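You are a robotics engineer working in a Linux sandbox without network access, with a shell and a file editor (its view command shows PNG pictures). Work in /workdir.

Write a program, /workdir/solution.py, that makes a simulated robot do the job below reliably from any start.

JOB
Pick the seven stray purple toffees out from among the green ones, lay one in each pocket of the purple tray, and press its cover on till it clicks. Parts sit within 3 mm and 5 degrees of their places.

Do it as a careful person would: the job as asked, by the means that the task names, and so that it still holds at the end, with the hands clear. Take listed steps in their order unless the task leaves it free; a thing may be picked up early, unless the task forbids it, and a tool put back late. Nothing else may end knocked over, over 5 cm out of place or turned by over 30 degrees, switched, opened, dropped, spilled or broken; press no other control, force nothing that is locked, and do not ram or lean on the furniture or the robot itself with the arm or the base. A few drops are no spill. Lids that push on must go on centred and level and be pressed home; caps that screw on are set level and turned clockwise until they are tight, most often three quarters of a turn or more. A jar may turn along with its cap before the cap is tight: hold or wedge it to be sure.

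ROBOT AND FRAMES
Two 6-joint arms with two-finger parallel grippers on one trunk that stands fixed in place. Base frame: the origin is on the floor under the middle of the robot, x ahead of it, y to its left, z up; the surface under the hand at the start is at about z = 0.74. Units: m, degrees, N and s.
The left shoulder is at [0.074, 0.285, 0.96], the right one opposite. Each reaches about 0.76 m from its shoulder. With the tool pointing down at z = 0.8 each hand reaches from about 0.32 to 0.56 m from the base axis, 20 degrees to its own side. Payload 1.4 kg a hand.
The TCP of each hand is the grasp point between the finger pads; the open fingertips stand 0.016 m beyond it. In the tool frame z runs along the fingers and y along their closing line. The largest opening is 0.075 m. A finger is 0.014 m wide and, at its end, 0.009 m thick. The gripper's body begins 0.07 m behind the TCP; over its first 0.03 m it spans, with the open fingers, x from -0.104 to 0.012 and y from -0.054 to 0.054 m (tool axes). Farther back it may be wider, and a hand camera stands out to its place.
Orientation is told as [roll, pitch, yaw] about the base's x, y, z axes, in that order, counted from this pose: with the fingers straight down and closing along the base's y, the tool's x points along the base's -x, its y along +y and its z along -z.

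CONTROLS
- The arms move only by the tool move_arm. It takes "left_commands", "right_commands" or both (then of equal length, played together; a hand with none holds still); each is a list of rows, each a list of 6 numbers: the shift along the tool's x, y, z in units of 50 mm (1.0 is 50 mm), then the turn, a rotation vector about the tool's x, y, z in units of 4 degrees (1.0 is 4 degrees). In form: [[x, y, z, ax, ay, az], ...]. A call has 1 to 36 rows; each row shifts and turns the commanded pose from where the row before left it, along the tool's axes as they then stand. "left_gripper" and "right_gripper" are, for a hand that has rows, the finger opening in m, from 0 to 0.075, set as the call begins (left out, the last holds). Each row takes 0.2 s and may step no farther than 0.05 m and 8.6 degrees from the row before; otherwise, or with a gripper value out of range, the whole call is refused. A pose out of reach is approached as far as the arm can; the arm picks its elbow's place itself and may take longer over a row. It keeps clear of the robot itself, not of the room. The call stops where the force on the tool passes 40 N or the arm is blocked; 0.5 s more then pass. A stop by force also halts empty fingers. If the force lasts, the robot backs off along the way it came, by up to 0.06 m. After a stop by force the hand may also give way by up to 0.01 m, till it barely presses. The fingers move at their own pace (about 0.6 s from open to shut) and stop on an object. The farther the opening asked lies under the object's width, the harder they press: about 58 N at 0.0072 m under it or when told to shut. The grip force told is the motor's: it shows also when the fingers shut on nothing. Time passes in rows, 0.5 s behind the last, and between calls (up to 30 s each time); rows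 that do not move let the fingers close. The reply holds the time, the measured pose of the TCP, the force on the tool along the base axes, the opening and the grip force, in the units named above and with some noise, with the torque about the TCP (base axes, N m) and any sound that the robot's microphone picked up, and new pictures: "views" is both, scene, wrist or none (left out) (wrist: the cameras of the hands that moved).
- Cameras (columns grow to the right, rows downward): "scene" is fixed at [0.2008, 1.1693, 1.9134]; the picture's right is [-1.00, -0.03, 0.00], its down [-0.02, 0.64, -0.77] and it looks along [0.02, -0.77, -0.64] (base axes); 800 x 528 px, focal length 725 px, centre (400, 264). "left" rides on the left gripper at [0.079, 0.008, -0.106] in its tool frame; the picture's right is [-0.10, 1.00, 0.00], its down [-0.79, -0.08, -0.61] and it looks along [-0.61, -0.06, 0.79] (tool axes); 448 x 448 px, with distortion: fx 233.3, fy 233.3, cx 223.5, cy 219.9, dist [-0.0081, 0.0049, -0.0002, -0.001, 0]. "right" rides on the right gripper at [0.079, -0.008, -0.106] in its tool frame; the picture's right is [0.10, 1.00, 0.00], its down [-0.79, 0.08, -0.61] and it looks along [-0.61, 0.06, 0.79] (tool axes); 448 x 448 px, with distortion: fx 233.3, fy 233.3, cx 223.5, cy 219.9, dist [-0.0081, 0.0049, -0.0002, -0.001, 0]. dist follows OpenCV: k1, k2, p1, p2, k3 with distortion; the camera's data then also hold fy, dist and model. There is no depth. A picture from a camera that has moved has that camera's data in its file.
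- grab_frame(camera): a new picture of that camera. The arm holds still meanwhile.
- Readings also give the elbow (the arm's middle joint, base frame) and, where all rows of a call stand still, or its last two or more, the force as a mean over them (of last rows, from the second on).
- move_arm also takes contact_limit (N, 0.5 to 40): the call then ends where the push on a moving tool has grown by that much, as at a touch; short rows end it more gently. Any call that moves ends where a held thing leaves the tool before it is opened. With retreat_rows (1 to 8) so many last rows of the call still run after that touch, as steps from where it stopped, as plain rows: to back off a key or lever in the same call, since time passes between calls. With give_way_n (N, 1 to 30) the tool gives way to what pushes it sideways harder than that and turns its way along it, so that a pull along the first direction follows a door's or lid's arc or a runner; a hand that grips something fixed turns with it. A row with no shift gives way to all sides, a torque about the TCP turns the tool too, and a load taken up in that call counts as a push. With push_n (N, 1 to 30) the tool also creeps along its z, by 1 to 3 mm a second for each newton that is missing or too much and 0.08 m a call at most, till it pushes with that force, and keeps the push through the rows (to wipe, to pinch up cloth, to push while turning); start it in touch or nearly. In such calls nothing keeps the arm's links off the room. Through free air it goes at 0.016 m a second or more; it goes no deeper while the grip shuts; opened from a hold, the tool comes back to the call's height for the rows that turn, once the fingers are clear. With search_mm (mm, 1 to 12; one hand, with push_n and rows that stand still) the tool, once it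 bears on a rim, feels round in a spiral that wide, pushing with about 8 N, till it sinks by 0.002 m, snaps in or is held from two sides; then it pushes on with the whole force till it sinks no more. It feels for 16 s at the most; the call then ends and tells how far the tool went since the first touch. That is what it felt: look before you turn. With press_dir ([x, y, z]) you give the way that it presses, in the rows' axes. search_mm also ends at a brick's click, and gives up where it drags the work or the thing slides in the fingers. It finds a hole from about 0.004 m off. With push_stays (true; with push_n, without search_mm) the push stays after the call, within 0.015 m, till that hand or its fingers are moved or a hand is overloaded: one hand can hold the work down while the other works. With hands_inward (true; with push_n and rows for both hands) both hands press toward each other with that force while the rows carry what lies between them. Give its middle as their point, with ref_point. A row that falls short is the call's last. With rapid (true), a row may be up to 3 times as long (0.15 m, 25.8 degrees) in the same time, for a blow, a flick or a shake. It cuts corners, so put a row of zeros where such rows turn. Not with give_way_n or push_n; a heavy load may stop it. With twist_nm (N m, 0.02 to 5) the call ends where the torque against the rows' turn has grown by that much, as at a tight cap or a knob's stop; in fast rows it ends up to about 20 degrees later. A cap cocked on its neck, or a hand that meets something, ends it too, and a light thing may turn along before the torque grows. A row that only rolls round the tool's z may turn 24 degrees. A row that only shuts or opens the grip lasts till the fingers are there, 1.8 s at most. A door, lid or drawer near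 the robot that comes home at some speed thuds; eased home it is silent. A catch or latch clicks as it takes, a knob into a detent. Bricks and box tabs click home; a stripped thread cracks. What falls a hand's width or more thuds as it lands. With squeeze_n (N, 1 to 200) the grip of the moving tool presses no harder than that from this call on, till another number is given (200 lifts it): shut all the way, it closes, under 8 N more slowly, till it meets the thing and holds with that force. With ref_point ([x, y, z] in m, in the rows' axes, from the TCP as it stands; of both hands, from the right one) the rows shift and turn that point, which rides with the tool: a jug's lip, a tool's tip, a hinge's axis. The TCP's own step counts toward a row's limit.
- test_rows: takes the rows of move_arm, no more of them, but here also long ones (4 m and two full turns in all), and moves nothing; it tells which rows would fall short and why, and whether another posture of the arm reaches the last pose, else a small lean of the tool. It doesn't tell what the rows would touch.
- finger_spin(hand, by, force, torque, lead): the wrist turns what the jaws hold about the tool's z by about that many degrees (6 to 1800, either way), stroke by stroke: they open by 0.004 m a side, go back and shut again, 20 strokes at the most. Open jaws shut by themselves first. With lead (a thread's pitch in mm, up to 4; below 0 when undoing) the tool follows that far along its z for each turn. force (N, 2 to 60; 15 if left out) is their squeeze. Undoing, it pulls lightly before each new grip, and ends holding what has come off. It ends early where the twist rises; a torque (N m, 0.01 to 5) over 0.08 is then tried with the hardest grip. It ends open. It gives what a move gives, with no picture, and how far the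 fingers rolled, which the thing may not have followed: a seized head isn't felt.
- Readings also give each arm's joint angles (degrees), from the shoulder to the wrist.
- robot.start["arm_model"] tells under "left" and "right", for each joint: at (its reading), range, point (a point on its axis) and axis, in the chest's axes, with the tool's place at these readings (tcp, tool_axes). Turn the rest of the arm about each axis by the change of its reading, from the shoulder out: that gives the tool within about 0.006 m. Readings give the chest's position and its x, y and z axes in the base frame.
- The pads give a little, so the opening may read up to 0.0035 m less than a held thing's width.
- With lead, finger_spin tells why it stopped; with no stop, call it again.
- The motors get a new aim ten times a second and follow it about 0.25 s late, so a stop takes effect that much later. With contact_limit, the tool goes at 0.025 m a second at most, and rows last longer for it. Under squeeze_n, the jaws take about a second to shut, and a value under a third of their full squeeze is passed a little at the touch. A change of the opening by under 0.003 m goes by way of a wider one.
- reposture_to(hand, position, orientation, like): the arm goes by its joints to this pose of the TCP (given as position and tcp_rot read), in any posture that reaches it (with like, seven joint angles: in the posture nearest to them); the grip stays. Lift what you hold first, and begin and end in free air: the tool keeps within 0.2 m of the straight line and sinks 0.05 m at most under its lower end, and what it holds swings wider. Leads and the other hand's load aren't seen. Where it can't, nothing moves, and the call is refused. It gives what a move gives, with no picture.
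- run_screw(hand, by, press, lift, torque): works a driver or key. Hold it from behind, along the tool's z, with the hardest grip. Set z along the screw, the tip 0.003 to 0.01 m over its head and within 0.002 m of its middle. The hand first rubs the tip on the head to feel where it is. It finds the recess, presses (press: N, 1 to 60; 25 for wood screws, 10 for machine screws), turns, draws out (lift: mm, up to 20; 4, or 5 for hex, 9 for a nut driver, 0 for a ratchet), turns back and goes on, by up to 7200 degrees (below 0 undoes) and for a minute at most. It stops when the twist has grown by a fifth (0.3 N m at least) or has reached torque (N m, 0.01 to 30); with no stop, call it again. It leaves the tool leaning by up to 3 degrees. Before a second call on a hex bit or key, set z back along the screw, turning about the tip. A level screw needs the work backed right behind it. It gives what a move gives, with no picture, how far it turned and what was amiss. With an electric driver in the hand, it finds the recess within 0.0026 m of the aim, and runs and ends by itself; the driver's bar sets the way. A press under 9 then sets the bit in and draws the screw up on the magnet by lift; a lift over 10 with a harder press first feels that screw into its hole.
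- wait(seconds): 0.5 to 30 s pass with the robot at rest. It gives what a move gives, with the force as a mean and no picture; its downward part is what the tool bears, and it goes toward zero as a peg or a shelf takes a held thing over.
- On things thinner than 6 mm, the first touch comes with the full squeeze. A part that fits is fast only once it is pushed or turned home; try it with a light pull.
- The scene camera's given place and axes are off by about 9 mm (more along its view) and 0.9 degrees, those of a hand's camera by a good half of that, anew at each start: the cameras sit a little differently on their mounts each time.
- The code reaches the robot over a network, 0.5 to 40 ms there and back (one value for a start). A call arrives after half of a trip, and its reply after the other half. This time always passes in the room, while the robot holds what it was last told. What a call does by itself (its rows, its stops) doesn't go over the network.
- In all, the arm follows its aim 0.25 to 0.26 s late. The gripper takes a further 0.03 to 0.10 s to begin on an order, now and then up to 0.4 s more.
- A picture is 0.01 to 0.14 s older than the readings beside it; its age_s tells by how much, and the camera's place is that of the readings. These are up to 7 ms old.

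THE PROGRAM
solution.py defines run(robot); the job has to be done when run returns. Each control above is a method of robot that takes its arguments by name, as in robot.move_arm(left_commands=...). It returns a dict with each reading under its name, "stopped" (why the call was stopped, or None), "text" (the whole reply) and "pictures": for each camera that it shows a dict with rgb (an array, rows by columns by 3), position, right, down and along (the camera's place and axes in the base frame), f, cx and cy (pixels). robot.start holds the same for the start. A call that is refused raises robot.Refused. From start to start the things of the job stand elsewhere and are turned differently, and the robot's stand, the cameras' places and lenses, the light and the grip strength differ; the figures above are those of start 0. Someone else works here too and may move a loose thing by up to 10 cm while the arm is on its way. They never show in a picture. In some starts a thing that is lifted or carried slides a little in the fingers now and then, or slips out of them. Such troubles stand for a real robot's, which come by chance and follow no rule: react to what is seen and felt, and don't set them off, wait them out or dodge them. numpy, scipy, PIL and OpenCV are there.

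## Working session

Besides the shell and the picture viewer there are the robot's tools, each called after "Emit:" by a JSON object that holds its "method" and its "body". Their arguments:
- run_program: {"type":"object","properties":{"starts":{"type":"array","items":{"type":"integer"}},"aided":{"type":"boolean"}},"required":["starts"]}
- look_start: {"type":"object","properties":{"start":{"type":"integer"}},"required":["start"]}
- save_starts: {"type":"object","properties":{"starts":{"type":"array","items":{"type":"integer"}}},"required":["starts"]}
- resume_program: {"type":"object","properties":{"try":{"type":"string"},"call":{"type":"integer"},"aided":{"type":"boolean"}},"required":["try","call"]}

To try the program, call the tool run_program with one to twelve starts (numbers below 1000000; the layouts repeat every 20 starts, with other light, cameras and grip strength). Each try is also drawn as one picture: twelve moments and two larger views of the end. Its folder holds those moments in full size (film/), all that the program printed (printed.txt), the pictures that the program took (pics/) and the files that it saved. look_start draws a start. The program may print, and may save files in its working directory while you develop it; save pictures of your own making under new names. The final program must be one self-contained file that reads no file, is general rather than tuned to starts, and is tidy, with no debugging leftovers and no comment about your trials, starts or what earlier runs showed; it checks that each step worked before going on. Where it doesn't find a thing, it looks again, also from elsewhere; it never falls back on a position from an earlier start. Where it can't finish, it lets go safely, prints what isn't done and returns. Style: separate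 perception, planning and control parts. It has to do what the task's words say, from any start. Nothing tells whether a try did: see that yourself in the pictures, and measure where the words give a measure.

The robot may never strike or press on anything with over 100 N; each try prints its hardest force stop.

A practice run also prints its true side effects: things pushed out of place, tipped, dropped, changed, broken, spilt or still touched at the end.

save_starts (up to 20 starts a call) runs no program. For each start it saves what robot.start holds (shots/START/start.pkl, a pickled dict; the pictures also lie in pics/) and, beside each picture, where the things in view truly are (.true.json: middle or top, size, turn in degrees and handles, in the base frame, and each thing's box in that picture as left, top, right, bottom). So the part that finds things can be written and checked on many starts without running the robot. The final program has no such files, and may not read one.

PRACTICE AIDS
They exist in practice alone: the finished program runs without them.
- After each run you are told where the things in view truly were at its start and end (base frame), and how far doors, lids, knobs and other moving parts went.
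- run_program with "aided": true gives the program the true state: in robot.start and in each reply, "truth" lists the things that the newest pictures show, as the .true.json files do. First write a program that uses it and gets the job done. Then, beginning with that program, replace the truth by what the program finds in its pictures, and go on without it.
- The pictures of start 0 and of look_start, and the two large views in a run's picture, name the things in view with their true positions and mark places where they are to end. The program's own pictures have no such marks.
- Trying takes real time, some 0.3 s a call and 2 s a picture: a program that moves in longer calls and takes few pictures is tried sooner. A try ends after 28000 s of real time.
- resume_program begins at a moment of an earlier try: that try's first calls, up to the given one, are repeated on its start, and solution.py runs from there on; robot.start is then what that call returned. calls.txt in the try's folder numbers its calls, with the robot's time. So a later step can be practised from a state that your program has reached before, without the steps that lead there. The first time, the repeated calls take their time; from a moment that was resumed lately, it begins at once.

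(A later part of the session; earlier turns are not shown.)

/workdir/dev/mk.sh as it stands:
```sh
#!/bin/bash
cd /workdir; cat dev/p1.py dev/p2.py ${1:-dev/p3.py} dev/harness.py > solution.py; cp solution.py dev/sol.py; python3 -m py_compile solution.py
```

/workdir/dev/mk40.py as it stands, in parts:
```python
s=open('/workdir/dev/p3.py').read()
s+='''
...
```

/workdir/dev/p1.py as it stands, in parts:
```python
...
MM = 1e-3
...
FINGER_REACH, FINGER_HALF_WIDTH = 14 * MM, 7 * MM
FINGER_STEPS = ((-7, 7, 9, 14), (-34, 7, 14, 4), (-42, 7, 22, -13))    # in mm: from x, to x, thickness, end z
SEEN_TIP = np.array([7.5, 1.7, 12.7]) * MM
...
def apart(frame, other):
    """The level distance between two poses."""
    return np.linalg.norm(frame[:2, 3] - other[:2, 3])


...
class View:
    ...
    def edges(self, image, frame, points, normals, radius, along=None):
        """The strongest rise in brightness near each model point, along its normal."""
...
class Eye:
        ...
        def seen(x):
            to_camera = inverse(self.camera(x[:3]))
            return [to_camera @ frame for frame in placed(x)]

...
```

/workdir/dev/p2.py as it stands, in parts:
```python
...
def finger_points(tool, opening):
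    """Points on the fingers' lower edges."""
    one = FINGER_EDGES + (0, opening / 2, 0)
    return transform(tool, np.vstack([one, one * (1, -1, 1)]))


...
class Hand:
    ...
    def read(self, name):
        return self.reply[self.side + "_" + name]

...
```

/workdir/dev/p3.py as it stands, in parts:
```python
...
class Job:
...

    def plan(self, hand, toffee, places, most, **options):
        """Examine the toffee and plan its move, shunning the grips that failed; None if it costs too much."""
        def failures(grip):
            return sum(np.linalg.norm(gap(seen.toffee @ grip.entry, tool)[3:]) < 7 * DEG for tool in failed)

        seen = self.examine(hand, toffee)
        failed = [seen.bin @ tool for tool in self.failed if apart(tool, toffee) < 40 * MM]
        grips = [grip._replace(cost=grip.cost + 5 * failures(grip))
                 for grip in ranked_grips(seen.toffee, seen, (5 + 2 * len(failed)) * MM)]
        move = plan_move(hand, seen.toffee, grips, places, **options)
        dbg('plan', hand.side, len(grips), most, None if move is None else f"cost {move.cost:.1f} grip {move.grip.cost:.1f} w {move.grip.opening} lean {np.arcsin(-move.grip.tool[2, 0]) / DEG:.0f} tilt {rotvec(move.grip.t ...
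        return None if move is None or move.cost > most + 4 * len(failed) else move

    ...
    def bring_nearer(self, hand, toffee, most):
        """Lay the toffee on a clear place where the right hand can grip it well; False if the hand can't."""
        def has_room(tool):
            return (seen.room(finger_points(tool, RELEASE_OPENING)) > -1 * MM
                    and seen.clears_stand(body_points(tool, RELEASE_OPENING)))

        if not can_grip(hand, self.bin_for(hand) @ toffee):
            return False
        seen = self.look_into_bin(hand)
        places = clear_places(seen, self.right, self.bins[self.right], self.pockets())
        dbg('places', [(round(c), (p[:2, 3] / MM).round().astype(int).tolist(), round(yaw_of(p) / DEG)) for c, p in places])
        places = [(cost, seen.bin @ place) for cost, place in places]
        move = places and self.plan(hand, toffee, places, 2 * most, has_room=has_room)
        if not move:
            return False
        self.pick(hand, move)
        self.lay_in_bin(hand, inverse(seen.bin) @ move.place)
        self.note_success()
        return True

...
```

```bash
cd /workdir; n=$(grep -nE "deliver|locate_tray|recover" runs/033_start91/trace.txt | sed -n 6,7p | head -1 | cut -d: -f1); grep -nE "locate_tray|recover" runs/033_start91/trace.txt | cut -c1-120; grep -n "False" runs/033_start91/trace.txt | cut -c1-150; cat dev/sim20.py
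```

```text
1:1 1.2 persist>inspect_tray>locate_tray>look_at>work_with>swing l [0.2798, 0.4, 0.9782] [0.1, 0.4, 0.0] F[0.7, -0.2, 0.
2:4 5.0 persist>inspect_tray>locate_tray>look_at>work_with>calibrate>swing r [0.4384, -0.2, 0.9394] [0.2, -19.6, 0.0] F[
3:5 5.7 persist>inspect_tray>locate_tray>look_at>work_with>calibrate>swing r [0.4384, -0.2, 0.9394] [0.2, -19.6, 0.0] F[
5:7 7.5 persist>inspect_tray>locate_tray>look_at>work_with>calibrate>swing r [0.4415, -0.2502, 0.9389] [-0.2, -24.7, 9.6
7:9 10.2 persist>inspect_tray>locate_tray>look_at>swing r [0.3206, -0.3373, 0.9182] [0.3, 14.9, -7.8] F[-0.8, -0.3, -0.3
1182:551 739.0 persist>locate_tray>look_at>swing r [0.2852, -0.4958, 0.9294] [0.8, 9.1, -39.9] F[-1.8, 0.8, -2.5] w0.015
15:   # tray draw 75.9 False
1180:   # level match_tray 1 [ 267.59 -492.84  740.  ] -88.84 60 370 [  0.48  -3.91 -13.36] False
import sys,time; sys.path.insert(0,'/workdir/dev')
from off import *
from kin import truth
sol.dbg=lambda *a:None
def P(t): return flat_pose(*t['centre'],np.radians(t['yaw']))
def bin_of(s):
    b=[t for t in truth(s) if 'bin' in t['name']]
    return flat_pose(*b[0]['centre'][:2],TABLE_Z,np.radians(b[0]['yaw'])) if b else None
def things(s,n): return [P(t) for t in truth(s) if t['name']==n]
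ref=[s for s in range(20) if bin_of(s) is not None]
def cluster(name):
    C=[]
    for s in ref:
        for t in things(s,name):
            t=inverse(bin_of(s))@t
            for c in C:
                if apart(c[0],t)<22*MM: c.append(t);break
            else: C.append([t])
    return [flat_pose(*np.mean([t[:3,3] for t in c],0),np.angle(np.mean([np.exp(2j*yaw_of(t)) for t in c]))/2) for c in C]
PU,GR=cluster('purple toffee'),cluster('green toffee')
GH=np.array([t['size'] for t in truth(0) if t['name']=='green toffee'][0])[:2]/2
def fitbin(s):
    b=bin_of(s)
    if b is not None: return b
    pts=np.array([t[:3,3] for t in things(s,'purple toffee')]); best=None
    for yaw in np.arange(-115,-65,.5)*DEG:
        b=flat_pose(0,0,TABLE_Z,yaw); q=transform(b,[p[:3,3] for p in PU]); b=shifted(b,*(pts.mean(0)-q.mean(0))[:2]); q=transform(b,[p[:3,3] for p in PU])
        e=np.linalg.norm(pts[:,None,:2]-q[None,:,:2],axis=2).min(1).sum()
        if best is None or e<best[0]: best=(e,b)
    return best[1]
class FakeEye:
    def __init__(s,boxes): s.boxes=boxes; s.view=type('v',(),{'soft':np.zeros((2,2,3))})
    def camera(s): return pose(pos=(0.3,0,1.))
    def from_above(s,im,centre,reach,z,cell):
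        span=np.arange(-round(reach/cell),round(reach/cell)+1)*cell; places=np.dstack(np.meshgrid(centre[0]+span,centre[1]+span)); b=np.ones(places.shape[:2])
        for f,h in s.boxes: b[beyond(f,h,with_z(places))<1*MM]=0
        b[places[...,0]<.16]=0
        return b,places
def desc(m): return f"{m.cost:.0f}(l{np.arcsin(-m.grip.tool[2,0])/DEG:.0f} t{rotvec(m.grip.tool[:3,:3].T@m.grip.entry[:3,:3])[0]/DEG:.0f} w{m.grip.opening/MM:.0f})"
def simulate(s):
    st=pickle.load(open(f'/workdir/shots/{s}/start.pkl','rb')); rob=type('R',(),{'start':st})
    R,Lh=Hand(rob,'right'),Hand(rob,'left'); B=fitbin(s)
    flat=lambda t:flat_pose(*t[:2,3],TABLE_Z,yaw_of(t))
    tray,cover=flat(things(s,'tasting tray')[0]),flat(things(s,'tray cover')[0])
    lying=lambda t:flat_pose(*t[:2,3],LYING_Z-TABLE_Z,yaw_of(t))
    pur=[lying(inverse(B)@t) for t in things(s,'purple toffee')]; gr=[inverse(B)@t for t in things(s,'green toffee')]
    gr+=[g for g in GR if all(apart(g,o)>25*MM for o in gr)]
    out=[]; empty=set(range(7))
    def pockets():
        poses=sorted((tray@SEATS[n] for n in empty),key=lambda p:p[0,3]); return [(80*(p[0,3]-poses[0][0,3]),p) for p in poses]
    pk=[p for _,p in pockets()]
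    if pk[0][0,3]<=PLATE_X+57*MM:
        d=plan_tray_draw(R,tray,pk,cover,min(PLATE_X+70*MM-pk[0][0,3],LONGEST_DRAW))
        if d: tray=shifted(tray,*d.shift)
        out.append(f"tray+{0 if not d else np.linalg.norm(d.shift)/MM:.0f}->{pockets()[0][1][0,3]/MM:.0f}")
    hid=[(B@t)[0,3] for t in pur if (B@t)[0,3]<PLATE_X+65*MM and not any(can_grip(h,shifted(B@t,x=-4*MM)) for h in (R,Lh))]
    if hid:
        for h in (R,Lh):
            d=plan_bin_draw(h,B,cover,min(PLATE_X+70*MM-min(hid),LONGEST_DRAW))
            if d: B=shifted(B,*d.shift); break
        out.append(f"bin {min(hid)/MM:.0f} {h.side[0]}+{0 if not d else np.linalg.norm(d.shift)/MM:.0f}")
    loose=[[t,0,'?ABCDEFG'[1+int(np.argmin([apart(t,p) for p in ORDER]))]] for t in pur]
    def sur(c,r,t=None): return Surroundings(FakeEye([(B@g,GH) for g in gr]+[(B@o[0],TOFFEE_HALF[:2]) for o in loose]),B,tray,c,r,t)
    for it in range(25):
        if not loose: break
        loose.sort(key=lambda o:(o[1],R.arm.distance((B@o[0])[:3,3]))); o=loose[0]; t=B@o[0]; turn=o[1]; o[1]+=1
        seen=sur(t[:3,3],.11,t); grips=ranked_grips(t,seen)
        def direct(most):
            m=can_grip(R,t) and plan_move(R,t,grips,pockets())
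            if m and m.cost<=most:
                empty.remove(min(empty,key=lambda n:apart(tray@SEATS[n],m.place))); loose.pop(0); out.append(o[2]+desc(m)); return True
        def relay(h,most):
            if not can_grip(h,t): return
            w=sur(transform(B,(.02,0,.012)),.17); pl=clear_places(w,R,B,pockets())
            m=pl and plan_move(h,t,grips,[(c,B@p) for c,p in pl],lambda tool:w.room(finger_points(tool,RELEASE_OPENING))>-MM and w.clears_stand(body_points(tool,RELEASE_OPENING)))
            if m and m.cost<=2*most: o[0],o[1]=inverse(B)@m.place,0; out.append(o[2]+'>'+h.side[0].upper()+desc(m)); return True
        def slide(h):
            d=presses_on(h,t) and plan_slide(h,seen,(R,Lh),np.inf if turn%3==0 else grip_cost(t,seen,(R,Lh)))
            if d: o[0]=inverse(B)@shifted(t,*d.shift); out.append(f"{o[2]}~{h.side[0]}{d.shift/MM}"); return True
        g=lambda m:[partial(direct,m),partial(relay,Lh,m),partial(relay,R,m)]; sl=[partial(slide,R),partial(slide,Lh)]
        if turn==0: direct(16)
        elif not any(f() for f in (sl+g(60) if turn%3==0 else g(24)+sl+g(60))): out.append(o[2]+'!NONE')
    cg=plan_cover_grip(R,cover,tray)
    print(s,' '.join(out),'| cover',cg and (round(np.arcsin(-cg.tool[2,0])/DEG),cg.opening),'LEFT' if loose else '',flush=True)
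ORDER=[min(PU,key=lambda p:np.linalg.norm(p[:2,3]-q)) for q in ((-.07,.07),(.04,.09),(-.12,0),(-.02,0),(.11,0),(-.08,-.08),(.07,-.08))]
if __name__=='__main__':
    if len(sys.argv)<2:
        print([(p[:2,3]/MM).round().tolist() for p in ORDER],len(PU),len(GR),GH)
    for s in (map(int,sys.argv[1:]) if len(sys.argv)>1 else range(20)):
        t=time.time(); simulate(s)
```

```bash
cd /workdir; sed -i 's/pk\[0\]\[0,3\],LONGEST_DRAW/pk[0][0,3],LONGEST_TRAY_DRAW/; s/min(hid),LONGEST_DRAW/min(hid),LONGEST_BIN_DRAW/; s/cg=plan_cover_grip(R,cover,tray)/cg=None/' dev/sim20.py; cd dev; (time python3 sim20.py 0 1 2 3 4 5 6 7 8 9 > ../tmp/sim_a1.txt) 2>&1 | grep real & python3 sim20.py 10 11 12 13 14 15 16 17 18 19 > ../tmp/sim_a2.txt; wait; cat ../tmp/sim_a1.txt ../tmp/sim_a2.txt | cut -c1-250
```

```text
real	3m4.099s
0 tray+18->235 bin 201 r+34 G8(l-10 t-14 w42) E13(l-5 t14 w38) F8(l-5 t-5 w38) D7(l8 t0 w42) B6(l-10 t-14 w42) A8(l-15 t0 w42) C17(l24 t0 w42) | cover None 
1 tray+20->235 E12(l-10 t14 w38) G8(l-15 t-14 w42) B8(l-5 t9 w38) D10(l8 t0 w42) F15(l8 t-5 w42) A23(l24 t0 w42) C>L9(l-10 t0 w42) C4(l-15 t0 w42) | cover None 
2 G7(l-15 t-9 w42) E13(l-10 t9 w36) D9(l8 t0 w42) F15(l8 t-5 w42) B14(l-0 t14 w42) C>L11(l-10 t0 w42) C5(l-15 t0 w38) A>L11(l-10 t0 w42) A5(l-15 t0 w38) | cover None 
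3 tray+32->235 G7(l-15 t-9 w42) E13(l-10 t9 w36) F14(l-10 t-5 w38) D9(l8 t0 w42) B7(l-10 t9 w38) A3(l8 t0 w42) C>L7(l-10 t0 w42) C3(l8 t0 w42) | cover None 
4 tray+32->230 G8(l-10 t-14 w42) E13(l-15 t9 w36) D9(l8 t0 w42) F15(l8 t-5 w42) B9(l-5 t9 w38) A23(l24 t0 w42) C>L14(l-10 t0 w42) C5(l-10 t-9 w42) | cover None 
5 tray+32->225 G8(l-10 t-14 w42) E13(l-15 t9 w36) D9(l8 t0 w42) F15(l8 t-5 w42) B15(l8 t14 w42) C>L12(l-10 t0 w42) C5(l-10 t-9 w42) A>L12(l-10 t0 w42) A4(l-5 t-5 w42) | cover None 
6 tray+32->229 G8(l-10 t-14 w42) E14(l-10 t9 w36) D9(l8 t0 w42) B17(l8 t14 w42) F20(l16 t-5 w38) A>L11(l-10 t0 w42) A5(l-15 t0 w38) C>L11(l-10 t0 w42) C4(l-10 t0 w38) | cover None 
7 G7(l-10 t-14 w42) F10(l8 t-5 w42) E12(l8 t14 w38) D3(l8 t0 w42) B7(l-10 t9 w38) A1(l-10 t0 w42) C18(l24 t0 w42) | cover None 
8 tray+32->234 G9(l-10 t-14 w42) E13(l-10 t9 w36) F14(l8 t-5 w38) D9(l8 t0 w42) B15(l8 t9 w38) C>L10(l-10 t0 w42) C4(l-5 t0 w38) A>L10(l-10 t0 w42) A4(l-5 t0 w38) | cover None 
9 tray+32->229 G8(l-15 t-14 w42) E13(l-10 t9 w36) D9(l8 t0 w42) F15(l8 t-5 w42) B19(l16 t14 w42) C>L12(l-10 t0 w42) C4(l-15 t0 w38) A>L11(l-10 t0 w42) A4(l-15 t0 w38) | cover None 
10 tray+32->221 G7(l-15 t-9 w42) E13(l-15 t9 w36) F14(l8 t-5 w42) D9(l8 t0 w42) B14(l-0 t9 w38) C>L9(l-10 t0 w42) C5(l-15 t0 w38) A>L10(l-10 t0 w42) A5(l-15 t0 w38) | cover None 
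11 G7(l-10 t-14 w42) E13(l-10 t9 w36) F14(l-10 t-5 w36) D10(l8 t0 w42) B7(l-10 t9 w38) A1(l-10 t0 w42) C>R19(l24 t0 w42) C0(l-10 t0 w42) | cover None 
12 G8(l-15 t-9 w42) E13(l-10 t14 w38) D8(l8 t0 w42) B9(l-5 t9 w38) F15(l8 t-5 w42) A22(l24 t0 w42) C>L12(l-10 t0 w42) C4(l-10 t0 w38) | cover None 
13 tray+32->227 bin 188 r+37 G8(l-10 t-14 w42) E13(l-10 t9 w36) D8(l8 t0 w42) F12(l-5 t-5 w38) B9(l-5 t9 w38) C21(l24 t-9 w42) A18(l24 t0 w42) | cover None 
14 tray+16->235 G7(l-10 t-14 w42) E13(l-10 t9 w36) D8(l8 t0 w42) F10(l-5 t-5 w38) B6(l-10 t5 w38) A7(l16 t0 w42) C18(l24 t0 w42) | cover None 
15 G7(l-10 t-14 w42) E12(l-10 t9 w36) D10(l8 t0 w42) F15(l8 t-5 w42) B15(l8 t14 w42) C>L11(l-10 t0 w42) C3(l-5 t5 w42) A>L10(l-10 t0 w42) A3(l-5 t5 w42) | cover None 
16 tray+19->221 bin 217 r+18 G8(l-15 t-9 w42) E13(l-15 t9 w36) D9(l8 t0 w42) F16(l8 t-5 w38) B11(l-10 t9 w38) C>L12(l-10 t0 w42) C5(l-15 t0 w38) A>L5(l-5 t0 w42) A2(l-5 t0 w42) | cover None 
17 tray+20->219 bin 205 r+30 G10(l-15 t-9 w42) E13(l-15 t14 w38) D9(l8 t0 w42) F16(l8 t-5 w38) B13(l-5 t9 w38) C>L19(l-10 t0 w42) C9(l-15 t0 w38) A>L21(l-10 t0 w42) A10(l-15 t0 w38) | cover None 
18 tray+18->235 G7(l-15 t-9 w42) E12(l-10 t14 w38) D8(l8 t0 w42) F15(l8 t-5 w42) B17(l8 t14 w42) C>L14(l-10 t0 w42) C5(l-5 t5 w42) A>L12(l-10 t0 w42) A5(l-10 t-9 w42) | cover None 
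19 tray+30->234 G8(l-15 t-14 w42) E13(l-10 t9 w36) F14(l8 t-5 w38) D9(l8 t0 w42) B22(l16 t14 w42) C>L10(l-10 t0 w42) C4(l-5 t5 w42) A>L9(l-10 t0 w42) A4(l-5 t5 w42) | cover None 
```

```bash
cd /workdir; cat dev/ed.py | head -20; python3 - <<'E'
import re
p='/workdir/dev/p1.py'; s=open(p).read()
s=s.replace("FINGER_STEPS = ((-7, 7, 9, 14), (-34, 7, 14, 4), (-42, 7, 22, -13))    # in mm: from x, to x, thickness, end z",
"# A finger's cross sections, in mm: from x, to x, thickness, z.\nFINGER_STEPS = ((-7, 7, 9, 14), (-34, 7, 14, 4), (-49, 7, 22, -13), (-49, 7, 22, -34))")
open(p,'w').write(s)
p='/workdir/dev/p2.py'; s=open(p).read()
s=s.replace('"""Points on the fingers\' lower edges."""','"""Points on the fingers\' edges."""')
open(p,'w').write(s)
p='/workdir/dev/p3.py'; s=open(p).read()
s=s.replace("""    def plan(self, hand, toffee, places, most, **options):""","""    def failed_near(self, toffee):
        return [tool for tool in self.failed if apart(tool, toffee) < 40 * MM]

    def plan(self, hand, toffee, places, most, **options):""")
s=s.replace("failed = [seen.bin @ tool for tool in self.failed if apart(tool, toffee) < 40 * MM]","failed = [seen.bin @ tool for tool in self.failed_near(toffee)]")
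s=s.replace("places = [(cost, seen.bin @ place) for cost, place in places]","places = [(cost + 8 * len(self.failed_near(place)), seen.bin @ place) for cost, place in places]")
open(p,'w').write(s)
E
dev/mk.sh; cd dev; (time python3 sim20.py 0 1 2 3 4 5 6 7 8 9 > ../tmp/sim_b1.txt) 2>&1 | grep real & python3 sim20.py 10 11 12 13 14 15 16 17 18 19 > ../tmp/sim_b2.txt; wait; cat ../tmp/sim_b1.txt ../tmp/sim_b2.txt | cut -c1-250
```

```text
class Ed:
    def __init__(s,f): s.f='/workdir/dev/'+f; s.s=open(s.f).read()
    def rep(s,a,b,all=False):
        assert a in s.s,a
        s.s=s.s.replace(a,b) if all else s.s.replace(a,b,1)
    def between(s,a,b,new):
        i=s.s.index(a);j=s.s.index(b,i) if b else len(s.s)
        s.s=s.s[:i]+new+s.s[j:]
    def before(s,a,new): s.rep(a,new+a)
    def save(s): open(s.f,'w').write(s.s)
real	3m24.481s
0 tray+18->235 bin 201 r+34 G8(l-10 t-14 w42) E13(l-5 t14 w38) F8(l-5 t-5 w38) D7(l8 t0 w42) B7(l-10 t-14 w42) A8(l-15 t0 w42) C17(l24 t0 w42) | cover None 
1 tray+20->235 E12(l-10 t14 w38) G10(l-15 t-14 w42) B8(l-5 t9 w38) D10(l8 t0 w42) F15(l8 t-5 w42) A23(l24 t0 w42) C>L33(l24 t0 w42) C9(l-10 t9 w42) | cover None 
2 G9(l-15 t-14 w42) E13(l-10 t9 w36) D9(l8 t0 w42) F15(l8 t-5 w42) B14(l-0 t14 w42) C>L14(l-10 t0 w42) C5(l-15 t0 w38) A>L13(l-10 t0 w42) A5(l-15 t0 w38) | cover None 
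3 tray+32->235 G7(l-10 t-9 w42) E13(l-10 t9 w36) F14(l-10 t-5 w38) D9(l8 t0 w42) B7(l-10 t9 w38) A3(l8 t0 w42) C>L7(l-10 t0 w42) C3(l8 t0 w42) | cover None 
4 tray+32->230 G8(l-10 t-14 w42) E13(l-15 t9 w36) D9(l8 t0 w42) F15(l8 t-5 w42) B9(l-5 t9 w38) A23(l24 t0 w42) C>L14(l-10 t0 w42) C5(l-10 t-9 w42) | cover None 
5 tray+32->225 G8(l-10 t-14 w42) E13(l-15 t9 w36) D9(l8 t0 w42) F15(l8 t-5 w42) B15(l8 t14 w42) C>L12(l-10 t0 w42) C5(l-10 t-9 w42) A>L12(l-10 t0 w42) A4(l-5 t-5 w42) | cover None 
6 tray+32->229 G8(l-10 t-14 w42) E14(l-10 t9 w36) D9(l8 t0 w42) B17(l8 t14 w42) F20(l16 t-5 w38) A>L11(l-10 t0 w42) A5(l-15 t0 w38) C>L11(l-10 t0 w42) C4(l-10 t0 w38) | cover None 
7 G7(l-10 t-14 w42) F10(l8 t-5 w42) E12(l8 t14 w38) D3(l8 t0 w42) B7(l-10 t9 w38) A1(l-10 t0 w42) C18(l24 t0 w42) | cover None 
8 tray+32->234 G9(l-10 t-14 w42) E13(l-10 t9 w36) F14(l8 t-5 w38) D9(l8 t0 w42) B15(l8 t9 w38) C>L10(l-10 t0 w42) C4(l-5 t0 w38) A>L10(l-10 t0 w42) A4(l-5 t0 w38) | cover None 
9 tray+32->229 G9(l-10 t-14 w42) E13(l-10 t9 w36) D9(l8 t0 w42) F15(l8 t-5 w42) B19(l16 t14 w42) C>L12(l-10 t0 w42) C5(l-10 t9 w42) A>L11(l-10 t0 w42) A5(l-10 t9 w42) | cover None 
10 tray+32->221 G10(l-15 t-9 w42) E13(l-15 t9 w36) F14(l8 t-5 w42) D9(l8 t0 w42) B14(l-0 t9 w38) C>L9(l-10 t0 w42) C5(l-15 t0 w38) A>L10(l-10 t0 w42) A5(l-15 t0 w38) | cover None 
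11 G7(l-10 t-14 w42) E13(l-10 t9 w36) F14(l-10 t-5 w36) D10(l8 t0 w42) B7(l-10 t9 w38) A1(l-10 t0 w42) C>R19(l24 t0 w42) C0(l-10 t0 w42) | cover None 
12 G8(l-10 t-9 w42) E13(l-10 t14 w38) D8(l8 t0 w42) B9(l-5 t9 w38) F15(l8 t-5 w42) A22(l24 t0 w42) C>L12(l-10 t0 w42) C4(l-10 t0 w38) | cover None 
13 tray+32->227 bin 188 r+37 G8(l-10 t-14 w42) E13(l-10 t9 w36) D8(l8 t0 w42) F12(l-5 t-5 w38) B9(l-5 t9 w38) C21(l24 t-9 w42) A18(l24 t0 w42) | cover None 
14 tray+16->235 G7(l-10 t-14 w42) E13(l-10 t9 w36) D8(l8 t0 w42) F10(l-5 t-5 w38) B6(l-10 t5 w38) A7(l16 t0 w42) C18(l24 t0 w42) | cover None 
15 G7(l-10 t-14 w42) E12(l-10 t9 w36) D10(l8 t0 w42) F15(l8 t-5 w42) B15(l8 t14 w42) C>L11(l-10 t0 w42) C3(l-5 t5 w42) A>L10(l-10 t0 w42) A3(l-5 t5 w42) | cover None 
16 tray+19->221 bin 217 r+18 G10(l-15 t-9 w42) E13(l-15 t9 w36) D9(l8 t0 w42) F16(l8 t-5 w38) B11(l-10 t9 w38) C>L12(l-10 t0 w42) C5(l-15 t0 w42) A>L8(l-5 t0 w42) A4(l-0 t0 w42) | cover None 
17 tray+20->219 bin 205 r+30 G12(l-15 t-9 w42) E13(l-15 t14 w38) D9(l8 t0 w42) F16(l8 t-5 w38) B13(l-5 t9 w38) C>L21(l-10 t0 w42) C9(l-15 t0 w38) A>L21(l-10 t0 w42) A13(l-15 t-9 w38) | cover None 
18 tray+18->235 G8(l-10 t-9 w42) E12(l-10 t14 w38) D8(l8 t0 w42) F15(l8 t-5 w42) B17(l8 t14 w42) C>L14(l-10 t0 w42) C5(l-5 t5 w42) A>L12(l-10 t0 w42) A5(l-10 t-9 w42) | cover None 
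19 tray+30->234 G8(l-10 t-14 w42) E13(l-10 t9 w36) F14(l8 t-5 w38) D9(l8 t0 w42) B22(l16 t14 w42) C>L10(l-10 t0 w42) C4(l-5 t5 w42) A>L9(l-10 t0 w42) A4(l-5 t5 w42) | cover None 
```

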